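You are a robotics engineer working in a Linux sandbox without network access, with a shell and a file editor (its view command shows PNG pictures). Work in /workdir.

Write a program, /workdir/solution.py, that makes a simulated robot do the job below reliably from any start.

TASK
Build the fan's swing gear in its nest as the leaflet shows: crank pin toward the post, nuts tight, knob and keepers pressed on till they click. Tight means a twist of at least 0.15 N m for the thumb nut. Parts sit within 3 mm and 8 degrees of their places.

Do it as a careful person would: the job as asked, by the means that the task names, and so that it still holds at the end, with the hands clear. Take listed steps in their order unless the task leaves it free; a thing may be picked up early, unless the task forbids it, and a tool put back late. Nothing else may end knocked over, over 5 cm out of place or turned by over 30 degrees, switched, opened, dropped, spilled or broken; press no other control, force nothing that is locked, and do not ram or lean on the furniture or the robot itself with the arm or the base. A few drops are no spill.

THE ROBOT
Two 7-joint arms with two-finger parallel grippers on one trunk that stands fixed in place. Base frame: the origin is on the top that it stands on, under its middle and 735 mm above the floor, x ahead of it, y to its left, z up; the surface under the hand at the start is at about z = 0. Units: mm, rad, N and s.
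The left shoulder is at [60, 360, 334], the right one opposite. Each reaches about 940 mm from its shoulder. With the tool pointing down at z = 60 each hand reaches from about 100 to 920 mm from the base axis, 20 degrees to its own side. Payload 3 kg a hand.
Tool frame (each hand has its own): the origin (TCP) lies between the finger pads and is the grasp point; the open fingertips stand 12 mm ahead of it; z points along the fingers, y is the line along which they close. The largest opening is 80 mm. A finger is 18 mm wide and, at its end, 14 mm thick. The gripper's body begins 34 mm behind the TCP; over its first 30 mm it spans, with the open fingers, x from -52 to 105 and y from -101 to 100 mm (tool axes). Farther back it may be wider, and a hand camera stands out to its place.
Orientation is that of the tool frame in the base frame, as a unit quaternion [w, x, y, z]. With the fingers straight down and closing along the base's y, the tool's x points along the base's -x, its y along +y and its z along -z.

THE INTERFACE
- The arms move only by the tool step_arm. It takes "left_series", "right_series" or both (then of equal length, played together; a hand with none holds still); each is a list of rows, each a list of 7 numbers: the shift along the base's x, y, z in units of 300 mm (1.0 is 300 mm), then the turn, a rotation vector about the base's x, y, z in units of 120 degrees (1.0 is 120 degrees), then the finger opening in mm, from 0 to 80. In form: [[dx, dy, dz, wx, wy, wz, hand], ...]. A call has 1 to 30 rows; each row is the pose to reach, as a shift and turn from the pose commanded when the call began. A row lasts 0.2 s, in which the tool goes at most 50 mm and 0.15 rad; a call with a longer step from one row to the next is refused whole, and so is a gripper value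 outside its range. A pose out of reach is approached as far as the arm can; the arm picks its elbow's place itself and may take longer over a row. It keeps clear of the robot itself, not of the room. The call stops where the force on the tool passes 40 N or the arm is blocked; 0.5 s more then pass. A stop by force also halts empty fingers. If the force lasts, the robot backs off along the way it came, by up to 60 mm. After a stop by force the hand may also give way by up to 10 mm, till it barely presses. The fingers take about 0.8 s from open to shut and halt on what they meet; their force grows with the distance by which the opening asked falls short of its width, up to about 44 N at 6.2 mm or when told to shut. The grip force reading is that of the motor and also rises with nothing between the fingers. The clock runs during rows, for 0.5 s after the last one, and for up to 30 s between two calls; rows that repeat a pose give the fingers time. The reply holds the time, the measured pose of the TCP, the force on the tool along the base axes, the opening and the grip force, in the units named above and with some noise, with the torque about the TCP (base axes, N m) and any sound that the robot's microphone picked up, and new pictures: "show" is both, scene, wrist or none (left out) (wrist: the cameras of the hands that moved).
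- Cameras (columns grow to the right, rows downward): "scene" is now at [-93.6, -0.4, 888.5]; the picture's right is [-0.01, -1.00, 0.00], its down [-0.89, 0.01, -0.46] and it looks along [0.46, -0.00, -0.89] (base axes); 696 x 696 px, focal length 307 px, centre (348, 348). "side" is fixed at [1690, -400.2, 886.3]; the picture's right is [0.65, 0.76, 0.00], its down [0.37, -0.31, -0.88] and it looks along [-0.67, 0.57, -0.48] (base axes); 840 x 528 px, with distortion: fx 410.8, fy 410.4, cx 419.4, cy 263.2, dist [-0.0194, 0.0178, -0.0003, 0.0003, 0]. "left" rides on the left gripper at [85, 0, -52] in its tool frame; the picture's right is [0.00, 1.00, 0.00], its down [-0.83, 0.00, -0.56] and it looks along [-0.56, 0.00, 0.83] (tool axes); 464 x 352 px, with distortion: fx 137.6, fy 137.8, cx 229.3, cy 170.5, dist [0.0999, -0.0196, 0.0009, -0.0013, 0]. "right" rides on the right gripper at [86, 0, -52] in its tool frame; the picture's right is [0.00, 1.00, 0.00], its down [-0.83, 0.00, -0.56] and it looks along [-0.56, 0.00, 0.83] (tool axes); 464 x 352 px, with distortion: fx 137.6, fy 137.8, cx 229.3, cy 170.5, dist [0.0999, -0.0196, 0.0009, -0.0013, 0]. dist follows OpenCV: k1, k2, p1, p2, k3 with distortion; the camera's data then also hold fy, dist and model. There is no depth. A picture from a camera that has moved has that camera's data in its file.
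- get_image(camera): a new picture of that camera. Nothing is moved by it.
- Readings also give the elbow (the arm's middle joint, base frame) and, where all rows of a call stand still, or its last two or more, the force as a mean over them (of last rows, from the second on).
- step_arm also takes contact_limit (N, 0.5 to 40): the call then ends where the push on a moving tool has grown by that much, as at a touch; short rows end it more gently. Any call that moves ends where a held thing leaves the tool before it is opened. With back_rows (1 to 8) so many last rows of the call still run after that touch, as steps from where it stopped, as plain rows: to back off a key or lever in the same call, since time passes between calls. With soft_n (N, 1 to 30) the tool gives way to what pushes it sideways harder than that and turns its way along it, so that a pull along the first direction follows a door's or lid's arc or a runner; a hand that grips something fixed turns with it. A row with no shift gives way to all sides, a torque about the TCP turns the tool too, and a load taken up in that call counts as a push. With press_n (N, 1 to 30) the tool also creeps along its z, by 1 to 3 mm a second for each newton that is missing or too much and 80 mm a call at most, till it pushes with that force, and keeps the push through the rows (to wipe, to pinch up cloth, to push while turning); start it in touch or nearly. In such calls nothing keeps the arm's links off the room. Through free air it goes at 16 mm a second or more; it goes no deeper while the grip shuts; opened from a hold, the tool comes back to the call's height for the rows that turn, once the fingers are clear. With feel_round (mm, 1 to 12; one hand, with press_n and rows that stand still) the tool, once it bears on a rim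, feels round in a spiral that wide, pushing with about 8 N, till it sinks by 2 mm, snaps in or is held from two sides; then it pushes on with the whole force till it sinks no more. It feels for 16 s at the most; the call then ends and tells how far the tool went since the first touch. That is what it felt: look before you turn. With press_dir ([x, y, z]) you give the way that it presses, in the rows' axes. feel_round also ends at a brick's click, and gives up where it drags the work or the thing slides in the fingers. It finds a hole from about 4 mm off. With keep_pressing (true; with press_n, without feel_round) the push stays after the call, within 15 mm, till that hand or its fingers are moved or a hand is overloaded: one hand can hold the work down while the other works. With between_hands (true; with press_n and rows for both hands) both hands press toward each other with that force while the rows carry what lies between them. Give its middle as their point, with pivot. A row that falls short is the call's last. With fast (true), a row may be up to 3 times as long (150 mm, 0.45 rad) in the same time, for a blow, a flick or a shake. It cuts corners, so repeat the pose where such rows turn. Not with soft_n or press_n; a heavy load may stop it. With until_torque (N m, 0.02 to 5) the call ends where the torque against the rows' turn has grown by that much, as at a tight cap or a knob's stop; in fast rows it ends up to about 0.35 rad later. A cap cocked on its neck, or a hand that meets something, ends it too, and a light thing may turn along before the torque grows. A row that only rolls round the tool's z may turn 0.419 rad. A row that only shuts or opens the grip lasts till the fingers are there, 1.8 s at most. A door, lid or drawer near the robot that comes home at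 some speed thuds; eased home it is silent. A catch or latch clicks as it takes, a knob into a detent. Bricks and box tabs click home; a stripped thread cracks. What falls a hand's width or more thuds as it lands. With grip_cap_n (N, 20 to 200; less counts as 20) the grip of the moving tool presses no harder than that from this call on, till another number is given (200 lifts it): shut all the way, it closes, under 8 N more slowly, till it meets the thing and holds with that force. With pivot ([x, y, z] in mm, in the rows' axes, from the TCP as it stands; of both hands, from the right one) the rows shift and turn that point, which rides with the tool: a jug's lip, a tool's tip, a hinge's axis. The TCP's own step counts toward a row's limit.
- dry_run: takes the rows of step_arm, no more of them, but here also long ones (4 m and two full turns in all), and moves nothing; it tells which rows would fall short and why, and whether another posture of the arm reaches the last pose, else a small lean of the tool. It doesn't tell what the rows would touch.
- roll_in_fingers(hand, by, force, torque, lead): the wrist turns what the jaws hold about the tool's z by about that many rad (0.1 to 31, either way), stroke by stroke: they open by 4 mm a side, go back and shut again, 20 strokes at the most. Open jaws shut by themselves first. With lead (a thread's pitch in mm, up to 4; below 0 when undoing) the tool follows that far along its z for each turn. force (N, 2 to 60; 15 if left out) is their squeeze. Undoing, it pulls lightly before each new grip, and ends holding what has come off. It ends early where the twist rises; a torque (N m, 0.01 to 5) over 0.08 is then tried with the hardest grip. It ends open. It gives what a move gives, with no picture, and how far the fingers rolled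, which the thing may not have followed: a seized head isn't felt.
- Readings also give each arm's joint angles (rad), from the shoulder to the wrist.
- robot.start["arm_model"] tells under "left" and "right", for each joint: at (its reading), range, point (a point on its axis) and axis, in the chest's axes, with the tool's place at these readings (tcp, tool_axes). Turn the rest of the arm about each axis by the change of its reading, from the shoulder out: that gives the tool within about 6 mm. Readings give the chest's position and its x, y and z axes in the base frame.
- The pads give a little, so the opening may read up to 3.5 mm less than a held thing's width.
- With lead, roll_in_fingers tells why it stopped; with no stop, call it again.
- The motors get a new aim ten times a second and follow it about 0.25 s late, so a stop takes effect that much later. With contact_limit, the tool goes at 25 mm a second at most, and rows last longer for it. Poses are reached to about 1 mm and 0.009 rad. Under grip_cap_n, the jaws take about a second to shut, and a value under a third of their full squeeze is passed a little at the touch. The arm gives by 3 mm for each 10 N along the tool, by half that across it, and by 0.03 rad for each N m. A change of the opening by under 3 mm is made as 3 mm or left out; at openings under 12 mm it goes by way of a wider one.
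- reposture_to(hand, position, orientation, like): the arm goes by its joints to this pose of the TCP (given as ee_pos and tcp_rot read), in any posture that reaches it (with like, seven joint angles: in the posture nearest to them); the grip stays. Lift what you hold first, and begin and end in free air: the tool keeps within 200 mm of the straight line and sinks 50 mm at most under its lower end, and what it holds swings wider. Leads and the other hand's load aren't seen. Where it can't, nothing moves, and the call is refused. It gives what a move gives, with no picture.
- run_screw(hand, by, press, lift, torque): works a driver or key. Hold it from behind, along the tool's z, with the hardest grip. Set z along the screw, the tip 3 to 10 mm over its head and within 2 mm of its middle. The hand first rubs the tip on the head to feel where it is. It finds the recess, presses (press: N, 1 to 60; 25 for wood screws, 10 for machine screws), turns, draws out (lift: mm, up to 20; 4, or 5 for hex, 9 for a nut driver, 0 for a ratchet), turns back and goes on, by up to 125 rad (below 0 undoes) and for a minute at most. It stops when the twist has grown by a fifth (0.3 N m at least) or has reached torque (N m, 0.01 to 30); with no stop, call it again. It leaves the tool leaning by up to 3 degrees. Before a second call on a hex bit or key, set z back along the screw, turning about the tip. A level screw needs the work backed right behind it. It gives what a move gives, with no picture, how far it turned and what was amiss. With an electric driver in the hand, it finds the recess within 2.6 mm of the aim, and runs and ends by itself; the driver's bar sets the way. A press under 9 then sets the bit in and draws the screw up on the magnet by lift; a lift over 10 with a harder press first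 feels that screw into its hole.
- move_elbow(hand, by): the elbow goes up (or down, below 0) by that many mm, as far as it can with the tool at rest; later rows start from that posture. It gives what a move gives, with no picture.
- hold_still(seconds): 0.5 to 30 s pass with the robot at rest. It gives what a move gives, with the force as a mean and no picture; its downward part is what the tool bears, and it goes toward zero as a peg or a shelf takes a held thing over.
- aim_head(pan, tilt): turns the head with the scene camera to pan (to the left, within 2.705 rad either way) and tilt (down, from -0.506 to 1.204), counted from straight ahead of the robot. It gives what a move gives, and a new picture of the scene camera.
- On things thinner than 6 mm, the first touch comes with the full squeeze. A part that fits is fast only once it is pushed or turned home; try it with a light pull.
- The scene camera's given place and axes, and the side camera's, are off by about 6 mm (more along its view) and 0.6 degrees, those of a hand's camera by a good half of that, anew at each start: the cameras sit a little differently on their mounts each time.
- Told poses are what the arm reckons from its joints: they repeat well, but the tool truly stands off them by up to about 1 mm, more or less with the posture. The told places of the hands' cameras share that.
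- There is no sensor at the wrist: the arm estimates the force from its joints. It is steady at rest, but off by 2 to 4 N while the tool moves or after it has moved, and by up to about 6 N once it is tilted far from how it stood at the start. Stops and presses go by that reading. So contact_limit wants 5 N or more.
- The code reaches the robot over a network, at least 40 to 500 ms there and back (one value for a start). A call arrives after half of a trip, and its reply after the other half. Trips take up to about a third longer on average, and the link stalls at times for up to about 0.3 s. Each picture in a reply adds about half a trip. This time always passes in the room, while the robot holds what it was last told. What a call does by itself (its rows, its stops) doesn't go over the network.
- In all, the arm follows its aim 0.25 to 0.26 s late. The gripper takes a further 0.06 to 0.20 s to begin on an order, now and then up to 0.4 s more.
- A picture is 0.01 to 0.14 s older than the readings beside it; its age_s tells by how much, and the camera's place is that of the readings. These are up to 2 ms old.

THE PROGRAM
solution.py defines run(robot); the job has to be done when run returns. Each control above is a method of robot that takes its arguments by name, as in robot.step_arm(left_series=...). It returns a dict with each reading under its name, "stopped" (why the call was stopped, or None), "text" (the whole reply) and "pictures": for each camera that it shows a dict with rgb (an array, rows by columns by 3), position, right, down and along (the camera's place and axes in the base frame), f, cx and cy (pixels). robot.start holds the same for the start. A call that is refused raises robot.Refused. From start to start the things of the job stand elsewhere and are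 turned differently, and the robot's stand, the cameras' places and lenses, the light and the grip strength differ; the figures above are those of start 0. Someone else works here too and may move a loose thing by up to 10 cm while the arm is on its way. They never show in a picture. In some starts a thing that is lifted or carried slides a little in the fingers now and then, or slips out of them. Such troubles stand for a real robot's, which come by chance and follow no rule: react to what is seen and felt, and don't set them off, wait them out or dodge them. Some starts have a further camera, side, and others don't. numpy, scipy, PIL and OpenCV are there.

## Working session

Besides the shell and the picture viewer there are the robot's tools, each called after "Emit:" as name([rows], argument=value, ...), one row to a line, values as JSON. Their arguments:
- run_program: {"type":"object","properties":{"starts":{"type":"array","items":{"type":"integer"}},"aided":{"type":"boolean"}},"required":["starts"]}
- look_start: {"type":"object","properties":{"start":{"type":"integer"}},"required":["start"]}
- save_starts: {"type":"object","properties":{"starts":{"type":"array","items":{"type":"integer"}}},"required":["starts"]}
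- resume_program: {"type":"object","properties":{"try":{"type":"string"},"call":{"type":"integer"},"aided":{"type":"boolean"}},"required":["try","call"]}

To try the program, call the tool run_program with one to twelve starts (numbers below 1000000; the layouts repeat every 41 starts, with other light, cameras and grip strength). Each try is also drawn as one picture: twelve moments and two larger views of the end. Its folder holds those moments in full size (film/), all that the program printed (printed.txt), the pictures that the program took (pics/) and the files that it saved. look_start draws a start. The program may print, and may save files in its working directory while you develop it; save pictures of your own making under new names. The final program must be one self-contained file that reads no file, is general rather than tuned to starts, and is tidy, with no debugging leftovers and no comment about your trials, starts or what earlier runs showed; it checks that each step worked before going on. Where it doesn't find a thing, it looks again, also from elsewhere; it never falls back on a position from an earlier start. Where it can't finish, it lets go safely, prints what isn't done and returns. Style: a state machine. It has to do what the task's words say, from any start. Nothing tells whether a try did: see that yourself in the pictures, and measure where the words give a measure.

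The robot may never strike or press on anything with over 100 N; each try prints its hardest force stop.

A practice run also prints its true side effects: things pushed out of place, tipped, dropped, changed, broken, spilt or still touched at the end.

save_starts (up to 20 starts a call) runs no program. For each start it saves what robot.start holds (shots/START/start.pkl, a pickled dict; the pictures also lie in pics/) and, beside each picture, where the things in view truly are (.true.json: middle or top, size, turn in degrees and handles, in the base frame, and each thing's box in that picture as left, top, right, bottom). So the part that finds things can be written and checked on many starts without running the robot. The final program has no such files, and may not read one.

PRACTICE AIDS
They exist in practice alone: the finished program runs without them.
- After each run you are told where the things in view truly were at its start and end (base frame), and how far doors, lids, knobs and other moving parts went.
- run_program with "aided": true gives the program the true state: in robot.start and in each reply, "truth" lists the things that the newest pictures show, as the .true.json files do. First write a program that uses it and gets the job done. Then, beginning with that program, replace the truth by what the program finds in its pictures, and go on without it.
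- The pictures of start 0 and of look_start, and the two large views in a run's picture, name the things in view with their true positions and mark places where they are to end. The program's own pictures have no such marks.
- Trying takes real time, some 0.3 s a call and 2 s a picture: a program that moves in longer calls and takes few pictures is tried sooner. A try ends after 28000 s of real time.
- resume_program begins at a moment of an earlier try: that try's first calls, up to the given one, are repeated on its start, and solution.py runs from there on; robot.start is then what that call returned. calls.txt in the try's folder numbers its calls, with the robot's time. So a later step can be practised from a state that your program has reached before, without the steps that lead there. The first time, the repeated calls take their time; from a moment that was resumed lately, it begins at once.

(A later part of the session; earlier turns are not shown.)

```bash
cd /workdir && f(){ awk -v a="$2" -v n="$3" '$0~"DROP "a{on=1} on&&/fit |plan|TROUBLE|RESULT|near \[|width|survey|set_down/{print; if(++k>=n||/RESULT/)exit}' runs/$1/dev.txt | sed -E 's/\(\(\[/[/g; s/\]\)/]/g; s/ +/ /g' | cut -c1-170; echo; }; f 028_start8 "worm gear" 12; f 028_start8 "pull knob" 30 | grep -v "fit worm"; f 028_start8 keeper 5; f 028_start11 lid 8; f 028_start11 "clutch spring" 20; f 028_start15 "thumb nut" 8;  grep -B8 -A3 "out of reach" runs/028_start10/dev.txt | cut -c1-170
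```

```text
 TROUBLE 5 dropped on purpose
[223] t=446 cpu=109 pic=51 step 5 worm gear: survey
[281] t=563 cpu=135 pic=73 step 5 worm gear: survey
[338] t=677 cpu=164 pic=95 step 5 worm gear: survey
 fit lid [366.86 230.32 47.93] [0. 0. 1.] -157 [0.25 0.09 0.19] [[ 430., -175., 23.], -90.0, 0)]
 fit lid [399.69 225.22 55.02] [-0.38 0.55 0.74] -145 [0.29 0.15 0.19] [[ 430., -175., 23.], -90.0, 0)]
 fit crank gear [393.56 229.67 37.42] [-0.63 -0.08 0.77] 159 [1.18 0.75 0.69] [[392., 229., 37.], 160.0, 40)]
 fit worm shaft [295.35 219.93 25.05] [ 1. 0.01 -0. ] -90 [1.47 0.68 0.51] [[294., 220., 26.], -89.0, 0)]
 fit idler gear [425.55 139.01 22.31] [0. 0. 1.] 0 [1.76 0.87 0.67] [[425., 139., 23.], 22.0, 0)]
 fit lid [ 429.94 -174.98 22.74] [0. 0. 1.] -90 [1.52 0.77 0.87] [[ 430., -175., 23.], -90.0, 0)]
 fit link [ 244.22 -333.12 47.35] [ 0.62 -0.79 0. ] 38 [0.71 0.33 0.38] [[ 335., -150., 23.], -90.0, 0)]
 fit link [ 251.2 -338.42 30.63] [-0.29 -0.51 0.81] 45 [0.17 0.26 0.27] [[ 335., -150., 23.], -90.0, 0)]

 TROUBLE 11 dropped on purpose
[1412] t=2933 cpu=681 pic=366 step 11 pull knob: survey
 fit link [ 289.78 -113.52 42.83] [-0.86 -0.51 0.1 ] 83 [0.35 0.32 0.38] [[ 335., -150., 23.], -90.0, 0)]
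 fit link [ 291.83 -110.26 45.53] [-0.59 0.81 0. ] -14 [0.31 0.17 0.2 ] [[ 335., -150., 23.], -90.0, 0)]
 fit pull knob [ 296.61 -115.22 22.68] [ 0.63 -0.78 0. ] 39 [1.46 0.74 0.57] [[ 296., -114., 22.], 38.0, 90)]
 fit link [288.55 221.35 28.26] [0. 0. 1.] 180 [0.57 0.26 0.32] [[ 335., -150., 23.], -90.0, 0)]
 fit link [287.3 218.11 25.8 ] [0. 0. 1.] -1 [0.49 0.24 0.27] [[ 335., -150., 23.], -90.0, 0)]
 fit link [289.17 297.76 26.01] [0. 0. 1.] -2 [0.12 0.17 0.11] [[ 335., -150., 23.], -90.0, 0)]
 fit link [264.92 301.76 27.35] [0. 0. 1.] 169 [0.11 0.12 0.1 ] [[ 335., -150., 23.], -90.0, 0)]
 fit link [258.42 298.26 55.79] [-0.16 0.99 0. ] -171 [ 0.1 -0.08 0.24] [[ 335., -150., 23.], -90.0, 0)]
 fit link [263.08 313.55 23.3 ] [0. 0. 1.] 103 [0.1 0.09 0.11] [[ 335., -150., 23.], -90.0, 0)]
 plan 10.41 False left [ 300.59 -120.1 26.86] yaw 129 lean -23 -> [276.86 -61.72 30.12] yaw -150 lean 53
 near [-1.06 0.74 0. ] [-0. 0. -0.48] 0.47 [ 295.49 -114.53 21.32] [[ 296., -114., 22.], 38.0, 90)]
 width 19.1 [-1.7 -0.4 0.5] [ 0.07 -0.56 -0.56]
[1573] t=3280 cpu=767 pic=408 step 11 pull knob: set_down
 fit pull knob [278.38 -61.91 22.24] [0. 0. 1.] 0 [1.62 0.67 0.56] [[278., -62., 21.], 148.0, 180)]
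 plan 0.29 True left [278.38 -61.91 30.32] yaw -40 lean 0 -> [360.44 81.93 87.82] yaw -40 lean 0
 RESULT pull knob ok 2

 TROUBLE 12 dropped on purpose
[1601] t=3326 cpu=770 pic=412 step 12 keeper: survey
 fit keeper [403.67 -82.28 17.92] [0. 0. 1.] 0 [1.74 0.73 0.52] [[ 422., -338., 18.], -67.0, 0), [404., -83., 18.], -135.0, 89)]
 fit link [269.71 298.88 42.06] [ 0.41 -0.91 0. ] 24 [0.3 0.06 0.34] [[ 335., -150., 23.], -90.0, 0)]
 fit link [272.47 299.27 20.04] [0. 0. 1.] 20 [0.07 0.09 0.08] [[ 335., -150., 23.], -90.0, 0)]

 TROUBLE 7 dropped on purpose
[400] t=868 cpu=245 pic=84 step 7 lid: survey
 fit lid [ 351.65 -240.21 50.86] [ 0. -0. -1.] -3 [0.9 0.48 0.39] [[ 352., -241., 29.], -3.0, 14)]
 fit lid [ 351.69 -241.66 29.41] [0.01 0.23 0.97] -3 [1.16 0.64 0.89] [[ 352., -241., 29.], -3.0, 14)]
 plan 6.77 True left [ 331.16 -237.72 41.72] yaw -3 lean -22 -> [359.37 -24.69 61.51] yaw -90 lean -22
 RESULT lid ok 1

 TROUBLE 6 dropped on purpose
[246] t=520 cpu=132 pic=56 step 6 clutch spring: survey
 fit clutch spring [297.61 -67.41 16.99] [0.39 0.92 0. ] -23 [0.86 0.29 0.66] [[298., -66., 18.], 158.0, 90)]
 fit clutch spring [297.66 -66.94 17.83] [0.4 0.92 0. ] 156 [0.81 0.31 0.69] [[298., -66., 18.], 158.0, 90)]
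 TROUBLE 6 no grip on the clutch spring
[262] t=575 cpu=162 pic=60 step 6 clutch spring: survey
 fit clutch spring [297.37 -66.82 17.23] [-0.32 -0.95 0. ] -18 [0.85 0.32 0.63] [[298., -66., 18.], 158.0, 90)]
 plan 26.68 False right [287.23 -63.43 27.64] yaw 162 lean 50 -> [279.11 49.22 32.44] yaw 60 lean -0
 near [-0.34 -0.34 0. ] [-0. 0. 0.08] 0.55 [297.04 -67.15 18.14] [[298., -66., 18.], 158.0, 90)]
 width 9.7 [0.2 2.5 0.8] [ 0.01 0.28 -0.94]
[286] t=646 cpu=192 pic=65 step 6 clutch spring: set_down
 fit clutch spring [278.33 50.58 18.12] [-0.88 0.47 0. ] 62 [0.84 0.31 0.7 ] [[279., 51., 18.], 60.0, 90)]
 plan 8.64 True right [272.52 50.9 32.21] yaw 152 lean 44 -> [372.78 -13.47 56.16] yaw -160 lean -45
 RESULT clutch spring ok 3

 TROUBLE 8 dropped on purpose
[277] t=609 cpu=160 pic=61 step 8 thumb nut: survey
 fit thumb nut [ 352.78 -331.04 20.61] [0.42 0.3 0.86] 64 [1.71 0.89 0.84] []
 plan 26.13 False right [ 181.22 -288.69 18.28] yaw -0 lean 45 -> [ 409.97 -277.56 31.42] yaw 90 lean 38
 near [ 0.92 -0.56 0. ] [ 0. -0. -0.27] 0.59 [ 178.63 -289.22 12.27] []
 width 23.9 [-0.4 -1.1 2.6] [-0.24 0.14 -0.08]
[304] t=687 cpu=200 pic=66 step 8 thumb nut: set_down
 fit thumb nut [ 410.5 -279.87 24.48] [ 0. -1. -0.] 0 [1.62 0.87 0.8 ] []

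  fit thumb nut [ 260.25 -163.34   21.99] [-0.01 -0.24 -0.97] -120 [1.56 0.9  0.64] [(([ 260., -163.,   21.]), 116.0, 166), (([ 253., -401.,   19.]), 32.0, 0)]
[294] t=574 cpu=130 pic=64 step 8 thumb nut: choose
  plan 2.13 True right [ 252.74 -401.15   26.86] yaw 130 lean 0 -> [400.83   0.03  74.86] yaw 40 lean 0
[294] t=574 cpu=133 pic=64 step 8 thumb nut: approach
  RESULT thumb nut ok 1
[294] t=574 cpu=133 pic=64 step 11 pull knob: choose
  plan 10.13 True left [ 188.09 -399.33   20.71] yaw -170 lean -22 -> [357.34  34.12  90.21] yaw -40 lean -22
[294] t=574 cpu=140 pic=64 step 11 pull knob: approach
  TROUBLE 11 the left arm did not get through: out of reach
[298] t=593 cpu=140 pic=64 step 11 pull knob: recover
[300] t=595 cpu=141 pic=64 step 11 pull knob: survey
  sighting pull knob [ 186.76 -400.12   16.86] 0.68
```

```bash
cd /workdir; ls; wc -l src/*.py; cat mk.sh; cat dev/run_full.py; ls runs | tail -30
```

```text
dev
dump.py
mk.sh
pics
pr.sh
runs
shots
solution.py
src
start0
   129 src/10_base.py
   114 src/20_kin.py
   202 src/30_shapes.py
   106 src/35_parts.py
   274 src/40_arm.py
   233 src/50_vision.py
   186 src/60_cell.py
   179 src/70_find.py
    99 src/75_scout.py
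   209 src/80_plan.py
   438 src/90_job.py
  2169 total
#!/bin/bash
# builds the practice solution: sources + harness + the run() given on stdin
cd /workdir; cat src/*.py dev/harness.py > solution.py; cat >> solution.py; python3 -c "import ast;ast.parse(open('solution.py').read())"
def run(robot):
    def start():
        j=Job(Counted(robot)); return j,j.find_case
    practise(start)
021_start5
021_start7
021_start8
022_start0
023_start0
024_start12
024_start15
024_start6
024_start9
025_start17
026_start12
026_start13
026_start14
026_start16
026_start17
026_start18
026_start19
026_start2
026_start4
026_start6
027_start0
027_start1
027_start2
027_start3
027_start5
027_start7
028_start10
028_start11
028_start15
028_start8
```

```bash
cd /workdir; cat src/10_base.py src/20_kin.py src/30_shapes.py
```

```text
from collections import Counter, defaultdict, namedtuple
from contextlib import suppress
from functools import cached_property, lru_cache, partial
from itertools import islice, product

import cv2
import numpy as np
from scipy import ndimage
from scipy.spatial import ConvexHull
from scipy.spatial.transform import Rotation

HANDS = ('left', 'right')
OTHER = {'left': 'right', 'right': 'left'}
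UP = np.array([0.0, 0.0, 1.0])
DOWN = np.diag([-1.0, 1.0, -1.0])


class Trouble(Exception):
    """A step did not work; the state machine decides what to do about it."""


class NoView(Trouble):
    """No camera can be brought to see a place."""


# ---------------------------------------------------------------- geometry

def vec(*values):
    return np.array(values, float)


def unit(v):
    return v / np.maximum(np.linalg.norm(v, axis=-1, keepdims=True), 1e-9)


def rad(degrees):
    return np.radians(degrees)


def wrap(angle):
    return (angle + np.pi) % (2 * np.pi) - np.pi


def turn_about(angle, i, j):
    matrix = np.zeros(np.shape(angle) + (3, 3)) + np.eye(3)
    matrix[..., i, i] = matrix[..., j, j] = np.cos(angle)
    matrix[..., j, i] = np.sin(angle)
    matrix[..., i, j] = -np.sin(angle)
    return matrix


def rot_y(angle):
    return turn_about(angle, 2, 0)


def rot_z(angle):
    return turn_about(angle, 0, 1)


def rot_vec(v):
    return Rotation.from_rotvec(v).as_matrix()


def rot_log(matrix):
    return Rotation.from_matrix(matrix).as_rotvec()


class Pose:
    """A rigid placement: pose @ pose composes, pose(points) maps points."""

    def __init__(self, p=(0, 0, 0), R=np.eye(3)):
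        self.p, self.R = np.array(p, float), np.array(R, float)

    def __matmul__(self, other):
        return Pose(self(other.p), self.R @ other.R)

    def __call__(self, points):
        return np.asarray(points, float) @ self.R.T + self.p

    def inv(self):
        return Pose(-self.p @ self.R, self.R.T)

    def shifted(self, by):
        return Pose(self.p + by, self.R)

    def raised(self, by):
        return self.shifted(UP * by)

    def turned(self, R, about):
        return Pose(about + R @ (self.p - about), R @ self.R)

    @property
    def axis(self):
        return self.R[:, 2]

    @property
    def yaw(self):
        return float(np.arctan2(self.R[1, 0], self.R[0, 0]))


def tool_pose(p, yaw, lean=0.0):
    """Fingers down at p. At yaw 0 the camera looks ahead; a positive lean lifts the camera."""
    return Pose(p, rot_z(yaw) @ rot_y(lean) @ DOWN)


def tool_yaw(tool):
    return float(np.arctan2(-tool.R[0, 1], tool.R[1, 1]))


def angle_between(a, b):
    return float(np.arccos(np.clip(a @ b, -1, 1)))


def best_of(results):
    """The cheapest of some (cost, result) pairs, of which any may be None."""
    return min(filter(None, results), key=lambda pair: pair[0], default=None)


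def cheapest(options, extra_cost, slack=0.3, patience=120):
    """Branch and bound over (cost, option) pairs. extra_cost(option) gives (more cost, result) or None."""
    best_cost, best, left = np.inf, None, np.inf
    for cost, option in sorted(options, key=lambda pair: pair[0]):
        left -= 1
        if cost + slack >= best_cost or left < 0:
            break
        found = extra_cost(option)
        if found is not None and cost + found[0] < best_cost:
            best_cost, best, left = cost + found[0], found[1], patience
    return None if best is None else (best_cost, best)


# ---------------------------------------------------------------- the arms' kinematics
# Joint angles are those of the readings. The left arm is the right one's mirror image.

MIRROR = {'right': vec(1, 1, 1), 'left': vec(1, -1, 1)}
SHOULDER = vec(60, -360, 334)
JOINT_LOW = vec(-2.862, -1.728, -2.862, 0.105, -2.862, -0.576, -3.648)
JOINT_HIGH = vec(2.862, 1.728, 2.862, 3.037, 2.862, 3.124, 2.077)
UPPER_ARM, FOREARM, ELBOW_OFFSET, WRIST_OFFSET, HAND_LENGTH = 316.0, 384.0, 82.5, 88.0, 207.0

# Capsules round the links: frame, one end, other end, radius, number of spheres that stand for it.
TRUNK_LINKS = [('base', (0, 0, -334), (0, 0, -50), 60, 7), ('shoulder', (0, -62, 0), (0, 62, 0), 58, 4),
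               ('upper', (0, 0, 96), (0, 0, 246), 60, 4)]
ELBOW_LINKS = [('elbow', (0, -58, 0), (0, 58, 0), 55, 3), ('forearm', (0, 0, -310), (0, 0, -210), 57, 3)]
WRIST_LINKS = [('forearm', (0, 80, -200), (0, 80, -20), 32, 6), ('forearm', (0, -10, 0), (0, 70, 0), 48, 3),
               ('tool', (0, 0, -252), (0, 0, -140), 44, 4)]
HAND_LINKS = [('tool', (0, -73, -62), (0, 73, -62), 36, 6), ('tool', (78, 0, -69), (78, 0, -69), 33, 1),
              ('tool', (-12, 0, -85), (-12, 0, -59), 46, 2), ('tool', (0, -28, 8), (0, 28, 8), 12, 4)]
LINKS = TRUNK_LINKS + ELBOW_LINKS + WRIST_LINKS + HAND_LINKS
RADII = np.concatenate([[link[3]] * link[4] for link in LINKS]).astype(float)
ELBOW_FROM, WRIST_FROM, HAND_FROM = np.cumsum(
    [sum(link[4] for link in group) for group in (TRUNK_LINKS, ELBOW_LINKS, WRIST_LINKS)])


def link_frames(q):
    """Origin and axes of each link of the right arm, for one or many postures."""
    q = np.asarray(q, float)
    shoulder = rot_z(q[..., 0]) @ rot_y(q[..., 1])
    upper = shoulder @ rot_z(q[..., 2])
    elbow = upper @ rot_y(q[..., 3])
    forearm = elbow @ rot_z(q[..., 4])
    wrist = forearm @ rot_y(q[..., 5])
    at_elbow = SHOULDER + upper @ vec(ELBOW_OFFSET, 0, UPPER_ARM)
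    at_wrist = at_elbow + elbow @ vec(-ELBOW_OFFSET, 0, FOREARM)
    at_shoulder = SHOULDER + 0 * at_elbow
    return {'base': (at_shoulder, np.eye(3) + 0 * upper), 'shoulder': (at_shoulder, shoulder),
            'upper': (at_shoulder, upper), 'elbow': (at_elbow, elbow), 'forearm': (at_wrist, forearm),
            'tool': (at_wrist + wrist @ vec(-WRIST_OFFSET, 0, HAND_LENGTH), wrist @ rot_z(q[..., 6]))}


def forward(hand, q):
    """Position and axes of the tool."""
    p, R = link_frames(q)['tool']
    return p * MIRROR[hand], R * np.outer(MIRROR[hand], MIRROR[hand])


def arm_spheres(hand, q):
    frames = link_frames(q)
    centres = [frames[frame][0][..., None, :] + np.linspace(a, b, n) @ np.swapaxes(frames[frame][1], -1, -2)
               for frame, a, b, _, n in LINKS]
    return np.concatenate(centres, -2) * MIRROR[hand]


def postures(hand, tool, step=0.04):
    """All postures that reach a tool pose, in closed form, sampled along the last joint."""
    p, R = tool.p * MIRROR[hand], tool.R * np.outer(MIRROR[hand], MIRROR[hand])
    q7 = np.arange(JOINT_LOW[6], JOINT_HIGH[6], step)
    wrist = R @ rot_z(-q7)
    line = p - HAND_LENGTH * R[:, 2] + WRIST_OFFSET * wrist[:, :, 0] - SHOULDER
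    span, line = np.linalg.norm(line, axis=1), unit(line)
    upper, fore = np.hypot(ELBOW_OFFSET, UPPER_ARM), np.hypot(ELBOW_OFFSET, FOREARM)
    upper_bend, fore_bend = np.arctan2(ELBOW_OFFSET, UPPER_ARM), np.arctan2(ELBOW_OFFSET, FOREARM)
    across, along = (line * wrist[:, :, 0]).sum(1), line @ R[:, 2]
    found = []
    with np.errstate(invalid='ignore'):
        q4 = np.pi + upper_bend + fore_bend - np.arccos((upper ** 2 + fore ** 2 - span ** 2) / (2 * upper * fore))
        off_line = np.arccos((fore ** 2 + span ** 2 - upper ** 2) / (2 * fore * span)) + fore_bend
        for wrist_side in (1, -1):
            q6 = -np.arctan2(across, along) - wrist_side * np.arccos(np.cos(off_line) / np.hypot(across, along))
            forearm = wrist @ rot_y(-q6)
            z = forearm[:, :, 2]
            x = -unit(line - z * (line * z).sum(1)[:, None])
            y = np.cross(z, x)
            q5 = np.arctan2((forearm[:, :, 0] * y).sum(1), (forearm[:, :, 0] * x).sum(1))
            arm = np.stack([x, y, z], -1) @ rot_y(-q4)
            for side in (1, -1):
                q1 = np.arctan2(side * arm[:, 1, 2], side * arm[:, 0, 2])
                q3 = np.arctan2(side * arm[:, 2, 1], -side * arm[:, 2, 0])
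                found.append(np.stack([q1, side * np.arccos(arm[:, 2, 2]), q3, q4, q5, wrap(q6), q7], 1))
        found = np.vstack(found)
        return found[((found > JOINT_LOW) & (found < JOINT_HIGH)).all(1)]


def jacobian(hand, q):
    """Tool twist per joint, with 300 mm counted as one radian."""
    p, R = forward(hand, q + np.vstack([np.zeros(7), 1e-4 * np.eye(7)]))
    return np.hstack([(p[1:] - p[0]) / 300, rot_log(R[1:] @ R[0].T)]).T / 1e-4


def follow(hand, q, goal):
    """The postures along a straight tool move made with the least joint motion, or None."""
    path = [np.array(q, float)]
    for _ in range(80):
        p, R = forward(hand, path[-1])
        twist = np.r_[(goal.p - p) / 300, rot_log(goal.R @ R.T)]
        size = np.linalg.norm(twist)
        if size < 2e-3:
        J = jacobian(hand, path[-1])
        step = J.T @ np.linalg.solve(J @ J.T + 1e-5 * np.eye(6), twist * min(1, 0.08 / size))
        if np.abs(step).max() > 0.6:
            break
        path.append(path[-1] + step)
    return None


def joint_margin(q):
    return np.minimum(q - JOINT_LOW, JOINT_HIGH - q).min(-1)


def sphere_gap(a, radii_a, b, radii_b):
    distance = np.linalg.norm(a[..., :, None, :] - b[..., None, :, :], axis=-1)
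    return (distance - radii_a[:, None] - radii_b).min((-1, -2))


# ---------------------------------------------------------------- shapes

class Cylinder:
    """An upright cylinder with an optional bore."""

    def __init__(self, radius, z0, z1, at=(0, 0), bore=0.0):
        self.radius, self.z0, self.z1, self.at, self.bore = radius, z0, z1, vec(*at), bore
        self.holes = [(*at, bore)] if bore else []

    def distance(self, points):
        r = np.hypot(points[..., 0] - self.at[0], points[..., 1] - self.at[1])
        out = np.maximum(r - self.radius, self.bore - r) if self.bore else r - self.radius
        along = np.maximum(self.z0 - points[..., 2], points[..., 2] - self.z1)
        return np.hypot(np.maximum(out, 0), np.maximum(along, 0)) + np.minimum(np.maximum(out, along), 0)

    def creases(self):
        return [circle(r, (*self.at, z)) for r in (self.radius, self.bore) if r for z in (self.z0, self.z1)]

    @cached_property
    def hull(self):
        return np.vstack([circle(self.radius, (*self.at, z))[0][::2] for z in (self.z0, self.z1)])

    def outline(self, eye):
        x, y = eye[:2] - self.at
        sides = np.arctan2(y, x) + vec(1, -1) * np.arccos(self.radius / max(self.radius, np.hypot(x, y)))
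        feet = self.at + self.radius * np.stack([np.cos(sides), np.sin(sides)], 1)
        return [segment((*foot, self.z0), (*foot, self.z1)) for foot in feet]


class Box:
    """A box along the axes, with optional upright holes given as (x, y, radius)."""

    def __init__(self, x, y, z, holes=()):
        self.low, self.high = np.sort(np.array([x, y, z], float)).T
        self.z0, self.z1, self.holes = self.low[2], self.high[2], holes

    def distance(self, points):
        out = np.maximum(self.low - points, points - self.high)
        distance = np.linalg.norm(np.maximum(out, 0), axis=-1) + np.minimum(out.max(-1), 0)
        for x, y, radius in self.holes:
            distance = np.maximum(distance, radius - np.hypot(points[..., 0] - x, points[..., 1] - y))
        return distance

    def creases(self):
        corners = [np.where(pick, self.high, self.low) for pick in np.ndindex(2, 2, 2)]
        sides = [segment(corners[i], corners[i + bit]) for bit in (1, 2, 4) for i in range(8) if not i & bit]
        return sides + [circle(radius, (x, y, self.high[2])) for x, y, radius in self.holes]

    @cached_property
    def hull(self):
        return self.grid(40)

    def outline(self, eye):
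        return []

    def grid(self, spacing):
        """Points on its faces."""
        axes = [np.linspace(a, b, int((b - a) / spacing) + 2) for a, b in zip(self.low, self.high)]
        points = np.stack(np.meshgrid(*axes), -1).reshape(-1, 3)
        return points[self.distance(points) > -0.01]


def circle(radius, centre):
    a = np.linspace(0, 2 * np.pi, int(np.clip(6 * radius, 16, 64)), endpoint=False)
    return (centre + radius * np.stack([np.cos(a), np.sin(a), 0 * a], 1),
            np.stack([-np.sin(a), np.cos(a), 0 * a], 1))


def segment(a, b):
    a, b = vec(*a), vec(*b)
    count = int(min(np.linalg.norm(b - a) / 1.5, 32))
    along = (np.arange(count)[:, None] + 0.5) / max(count, 1)
    return a + along * (b - a), 0 * along + unit(b - a)


def peepholes(solid, eye):
    """For each hole through a solid, the points round what an eye sees through it."""
    for x, y, radius in solid.holes:
        ends = np.array([circle(radius, (x, y, z))[0] for z in (solid.z0, solid.z1)])
        crossing = ends + (eye - ends) * (ends[::-1] - ends)[..., 2:] / ((eye - ends)[..., 2:] + 1e-6)
        through = np.linalg.norm(crossing[..., :2] - (x, y), axis=-1) < radius
        if through.sum() > 2:
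            yield ends[through]


def joined(curves):
    return np.vstack([p for p, _ in curves]), np.vstack([t for _, t in curves])


class Shape:
    """A union of solids, with the edges that a camera can see of it."""

    def __init__(self, *solids):
        self.solids = solids

    def distance(self, points):
        return np.min([solid.distance(points) for solid in self.solids], 0)

    def all_creases(self):
        return joined([curve for solid in self.solids for curve in solid.creases()])

    def is_crease(self, points, tangents):
        """False where the solids join flush, or the point lies inside."""
        u = unit(np.cross(tangents, (0.3, 0.5, 0.8)))
        a = np.linspace(0, 2 * np.pi, 16, endpoint=False)[:, None, None]
        share = (self.distance(points + 0.3 * (np.cos(a) * u + np.sin(a) * np.cross(tangents, u))) < 0).mean(0)
        return (np.abs(share - 0.5) > 0.15) & (share < 0.9) & (share > 0.1)

    @cached_property
    def creases(self):
        points, tangents = self.all_creases()
        keep = self.is_crease(points, tangents)
        return points[keep], tangents[keep]

    @cached_property
    def centre(self):
        return (self.creases[0].min(0) + self.creases[0].max(0)) / 2

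    @cached_property
    def radius(self):
        return np.linalg.norm(self.creases[0] - self.centre, axis=1).max()

    @cached_property
    def undersides(self):
        """The directions that point down when it lies on a flat top."""
        return ConvexHull(np.vstack([solid.hull for solid in self.solids] + [self.creases[0]])).equations[:, :3]

    def edges(self, eye):
        return joined([self.creases] + [curve for solid in self.solids for curve in solid.outline(eye)])


class Body:
    """A shape at a pose."""

    def __init__(self, shape, pose, colour='grey'):
        self.shape, self.pose, self.colour = shape, pose, colour

    @property
    def centre(self):
        return self.pose(self.shape.centre)

    @property
    def points(self):
        return self.pose(self.shape.creases[0])

    def distance(self, points):
        return self.shape.distance(self.pose.inv()(points))

    def laid_down(self):
        """The nearest pose in which it would lie on a flat top."""
        normals = self.shape.undersides @ self.pose.R.T
        down = normals[normals[:, 2].argmin()]
        return self.pose.turned(rot_vec(unit(np.cross(UP, down)) * angle_between(down, -UP)), self.centre)

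    def gap(self, points, limit):
        """The least distance to some points, up to a limit."""
        near = points[np.linalg.norm(points - self.centre, axis=1) < self.shape.radius + limit]
        return self.distance(near).min(initial=limit)

    def hides(self, points, eye):
        """Which points lie behind this body as seen from eye."""
        points, eye = self.pose.inv()(points), self.pose.inv()(eye)
        toward, length = unit(eye - points), np.linalg.norm(eye - points, axis=1)
        travelled, hidden = np.full(len(points), 1.2), np.zeros(len(points), bool)
        live = np.flatnonzero(np.linalg.norm(np.cross(self.shape.centre - points, toward), axis=1) < self.shape.radius)
        while len(live):
            gap = self.shape.distance(points[live] + travelled[live, None] * toward[live])
            hidden[live] = gap < -0.15
            travelled[live] += np.maximum(gap, 1.5)
            live = live[~hidden[live] & (travelled[live] < length[live] - 25)]
        return hidden


FINGERTIP = 12.0


def hand_solids(opening):
    """The gripper in its tool frame: body, camera, the lump opposite it, and the fingers."""
    solids = [Box((-30, 30), (-101, 101), (-100, -34)), Box((70, 105), (-20, 20), (-75, -50)),
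              Box((-52, -30), (-20, 20), (-90, -44))]
    for side in (1, -1):
        for x, y, z in ((9, (0, 14), (-6, FINGERTIP)), (10, (3, 22), (-20, -6)), (11, (6, 27), (-34, -20))):
            solids.append(Box((-x, x), side * (opening / 2 + vec(*y)), z))
    return solids


def fingertips(opening):
    return list(product((-9, 9), (-opening / 2 - 14, opening / 2 + 14), [FINGERTIP]))


@lru_cache
def hand_corners(opening):
    return np.vstack([box.grid(1000) for box in hand_solids(opening)])


@lru_cache
def hand_points(opening):
    """Points on the gripper's surface, in its tool frame."""
    solids = hand_solids(opening)
    return np.vstack([box.grid(6) for box in solids[:3]] + [box.grid(4) for box in solids[3:]])
```

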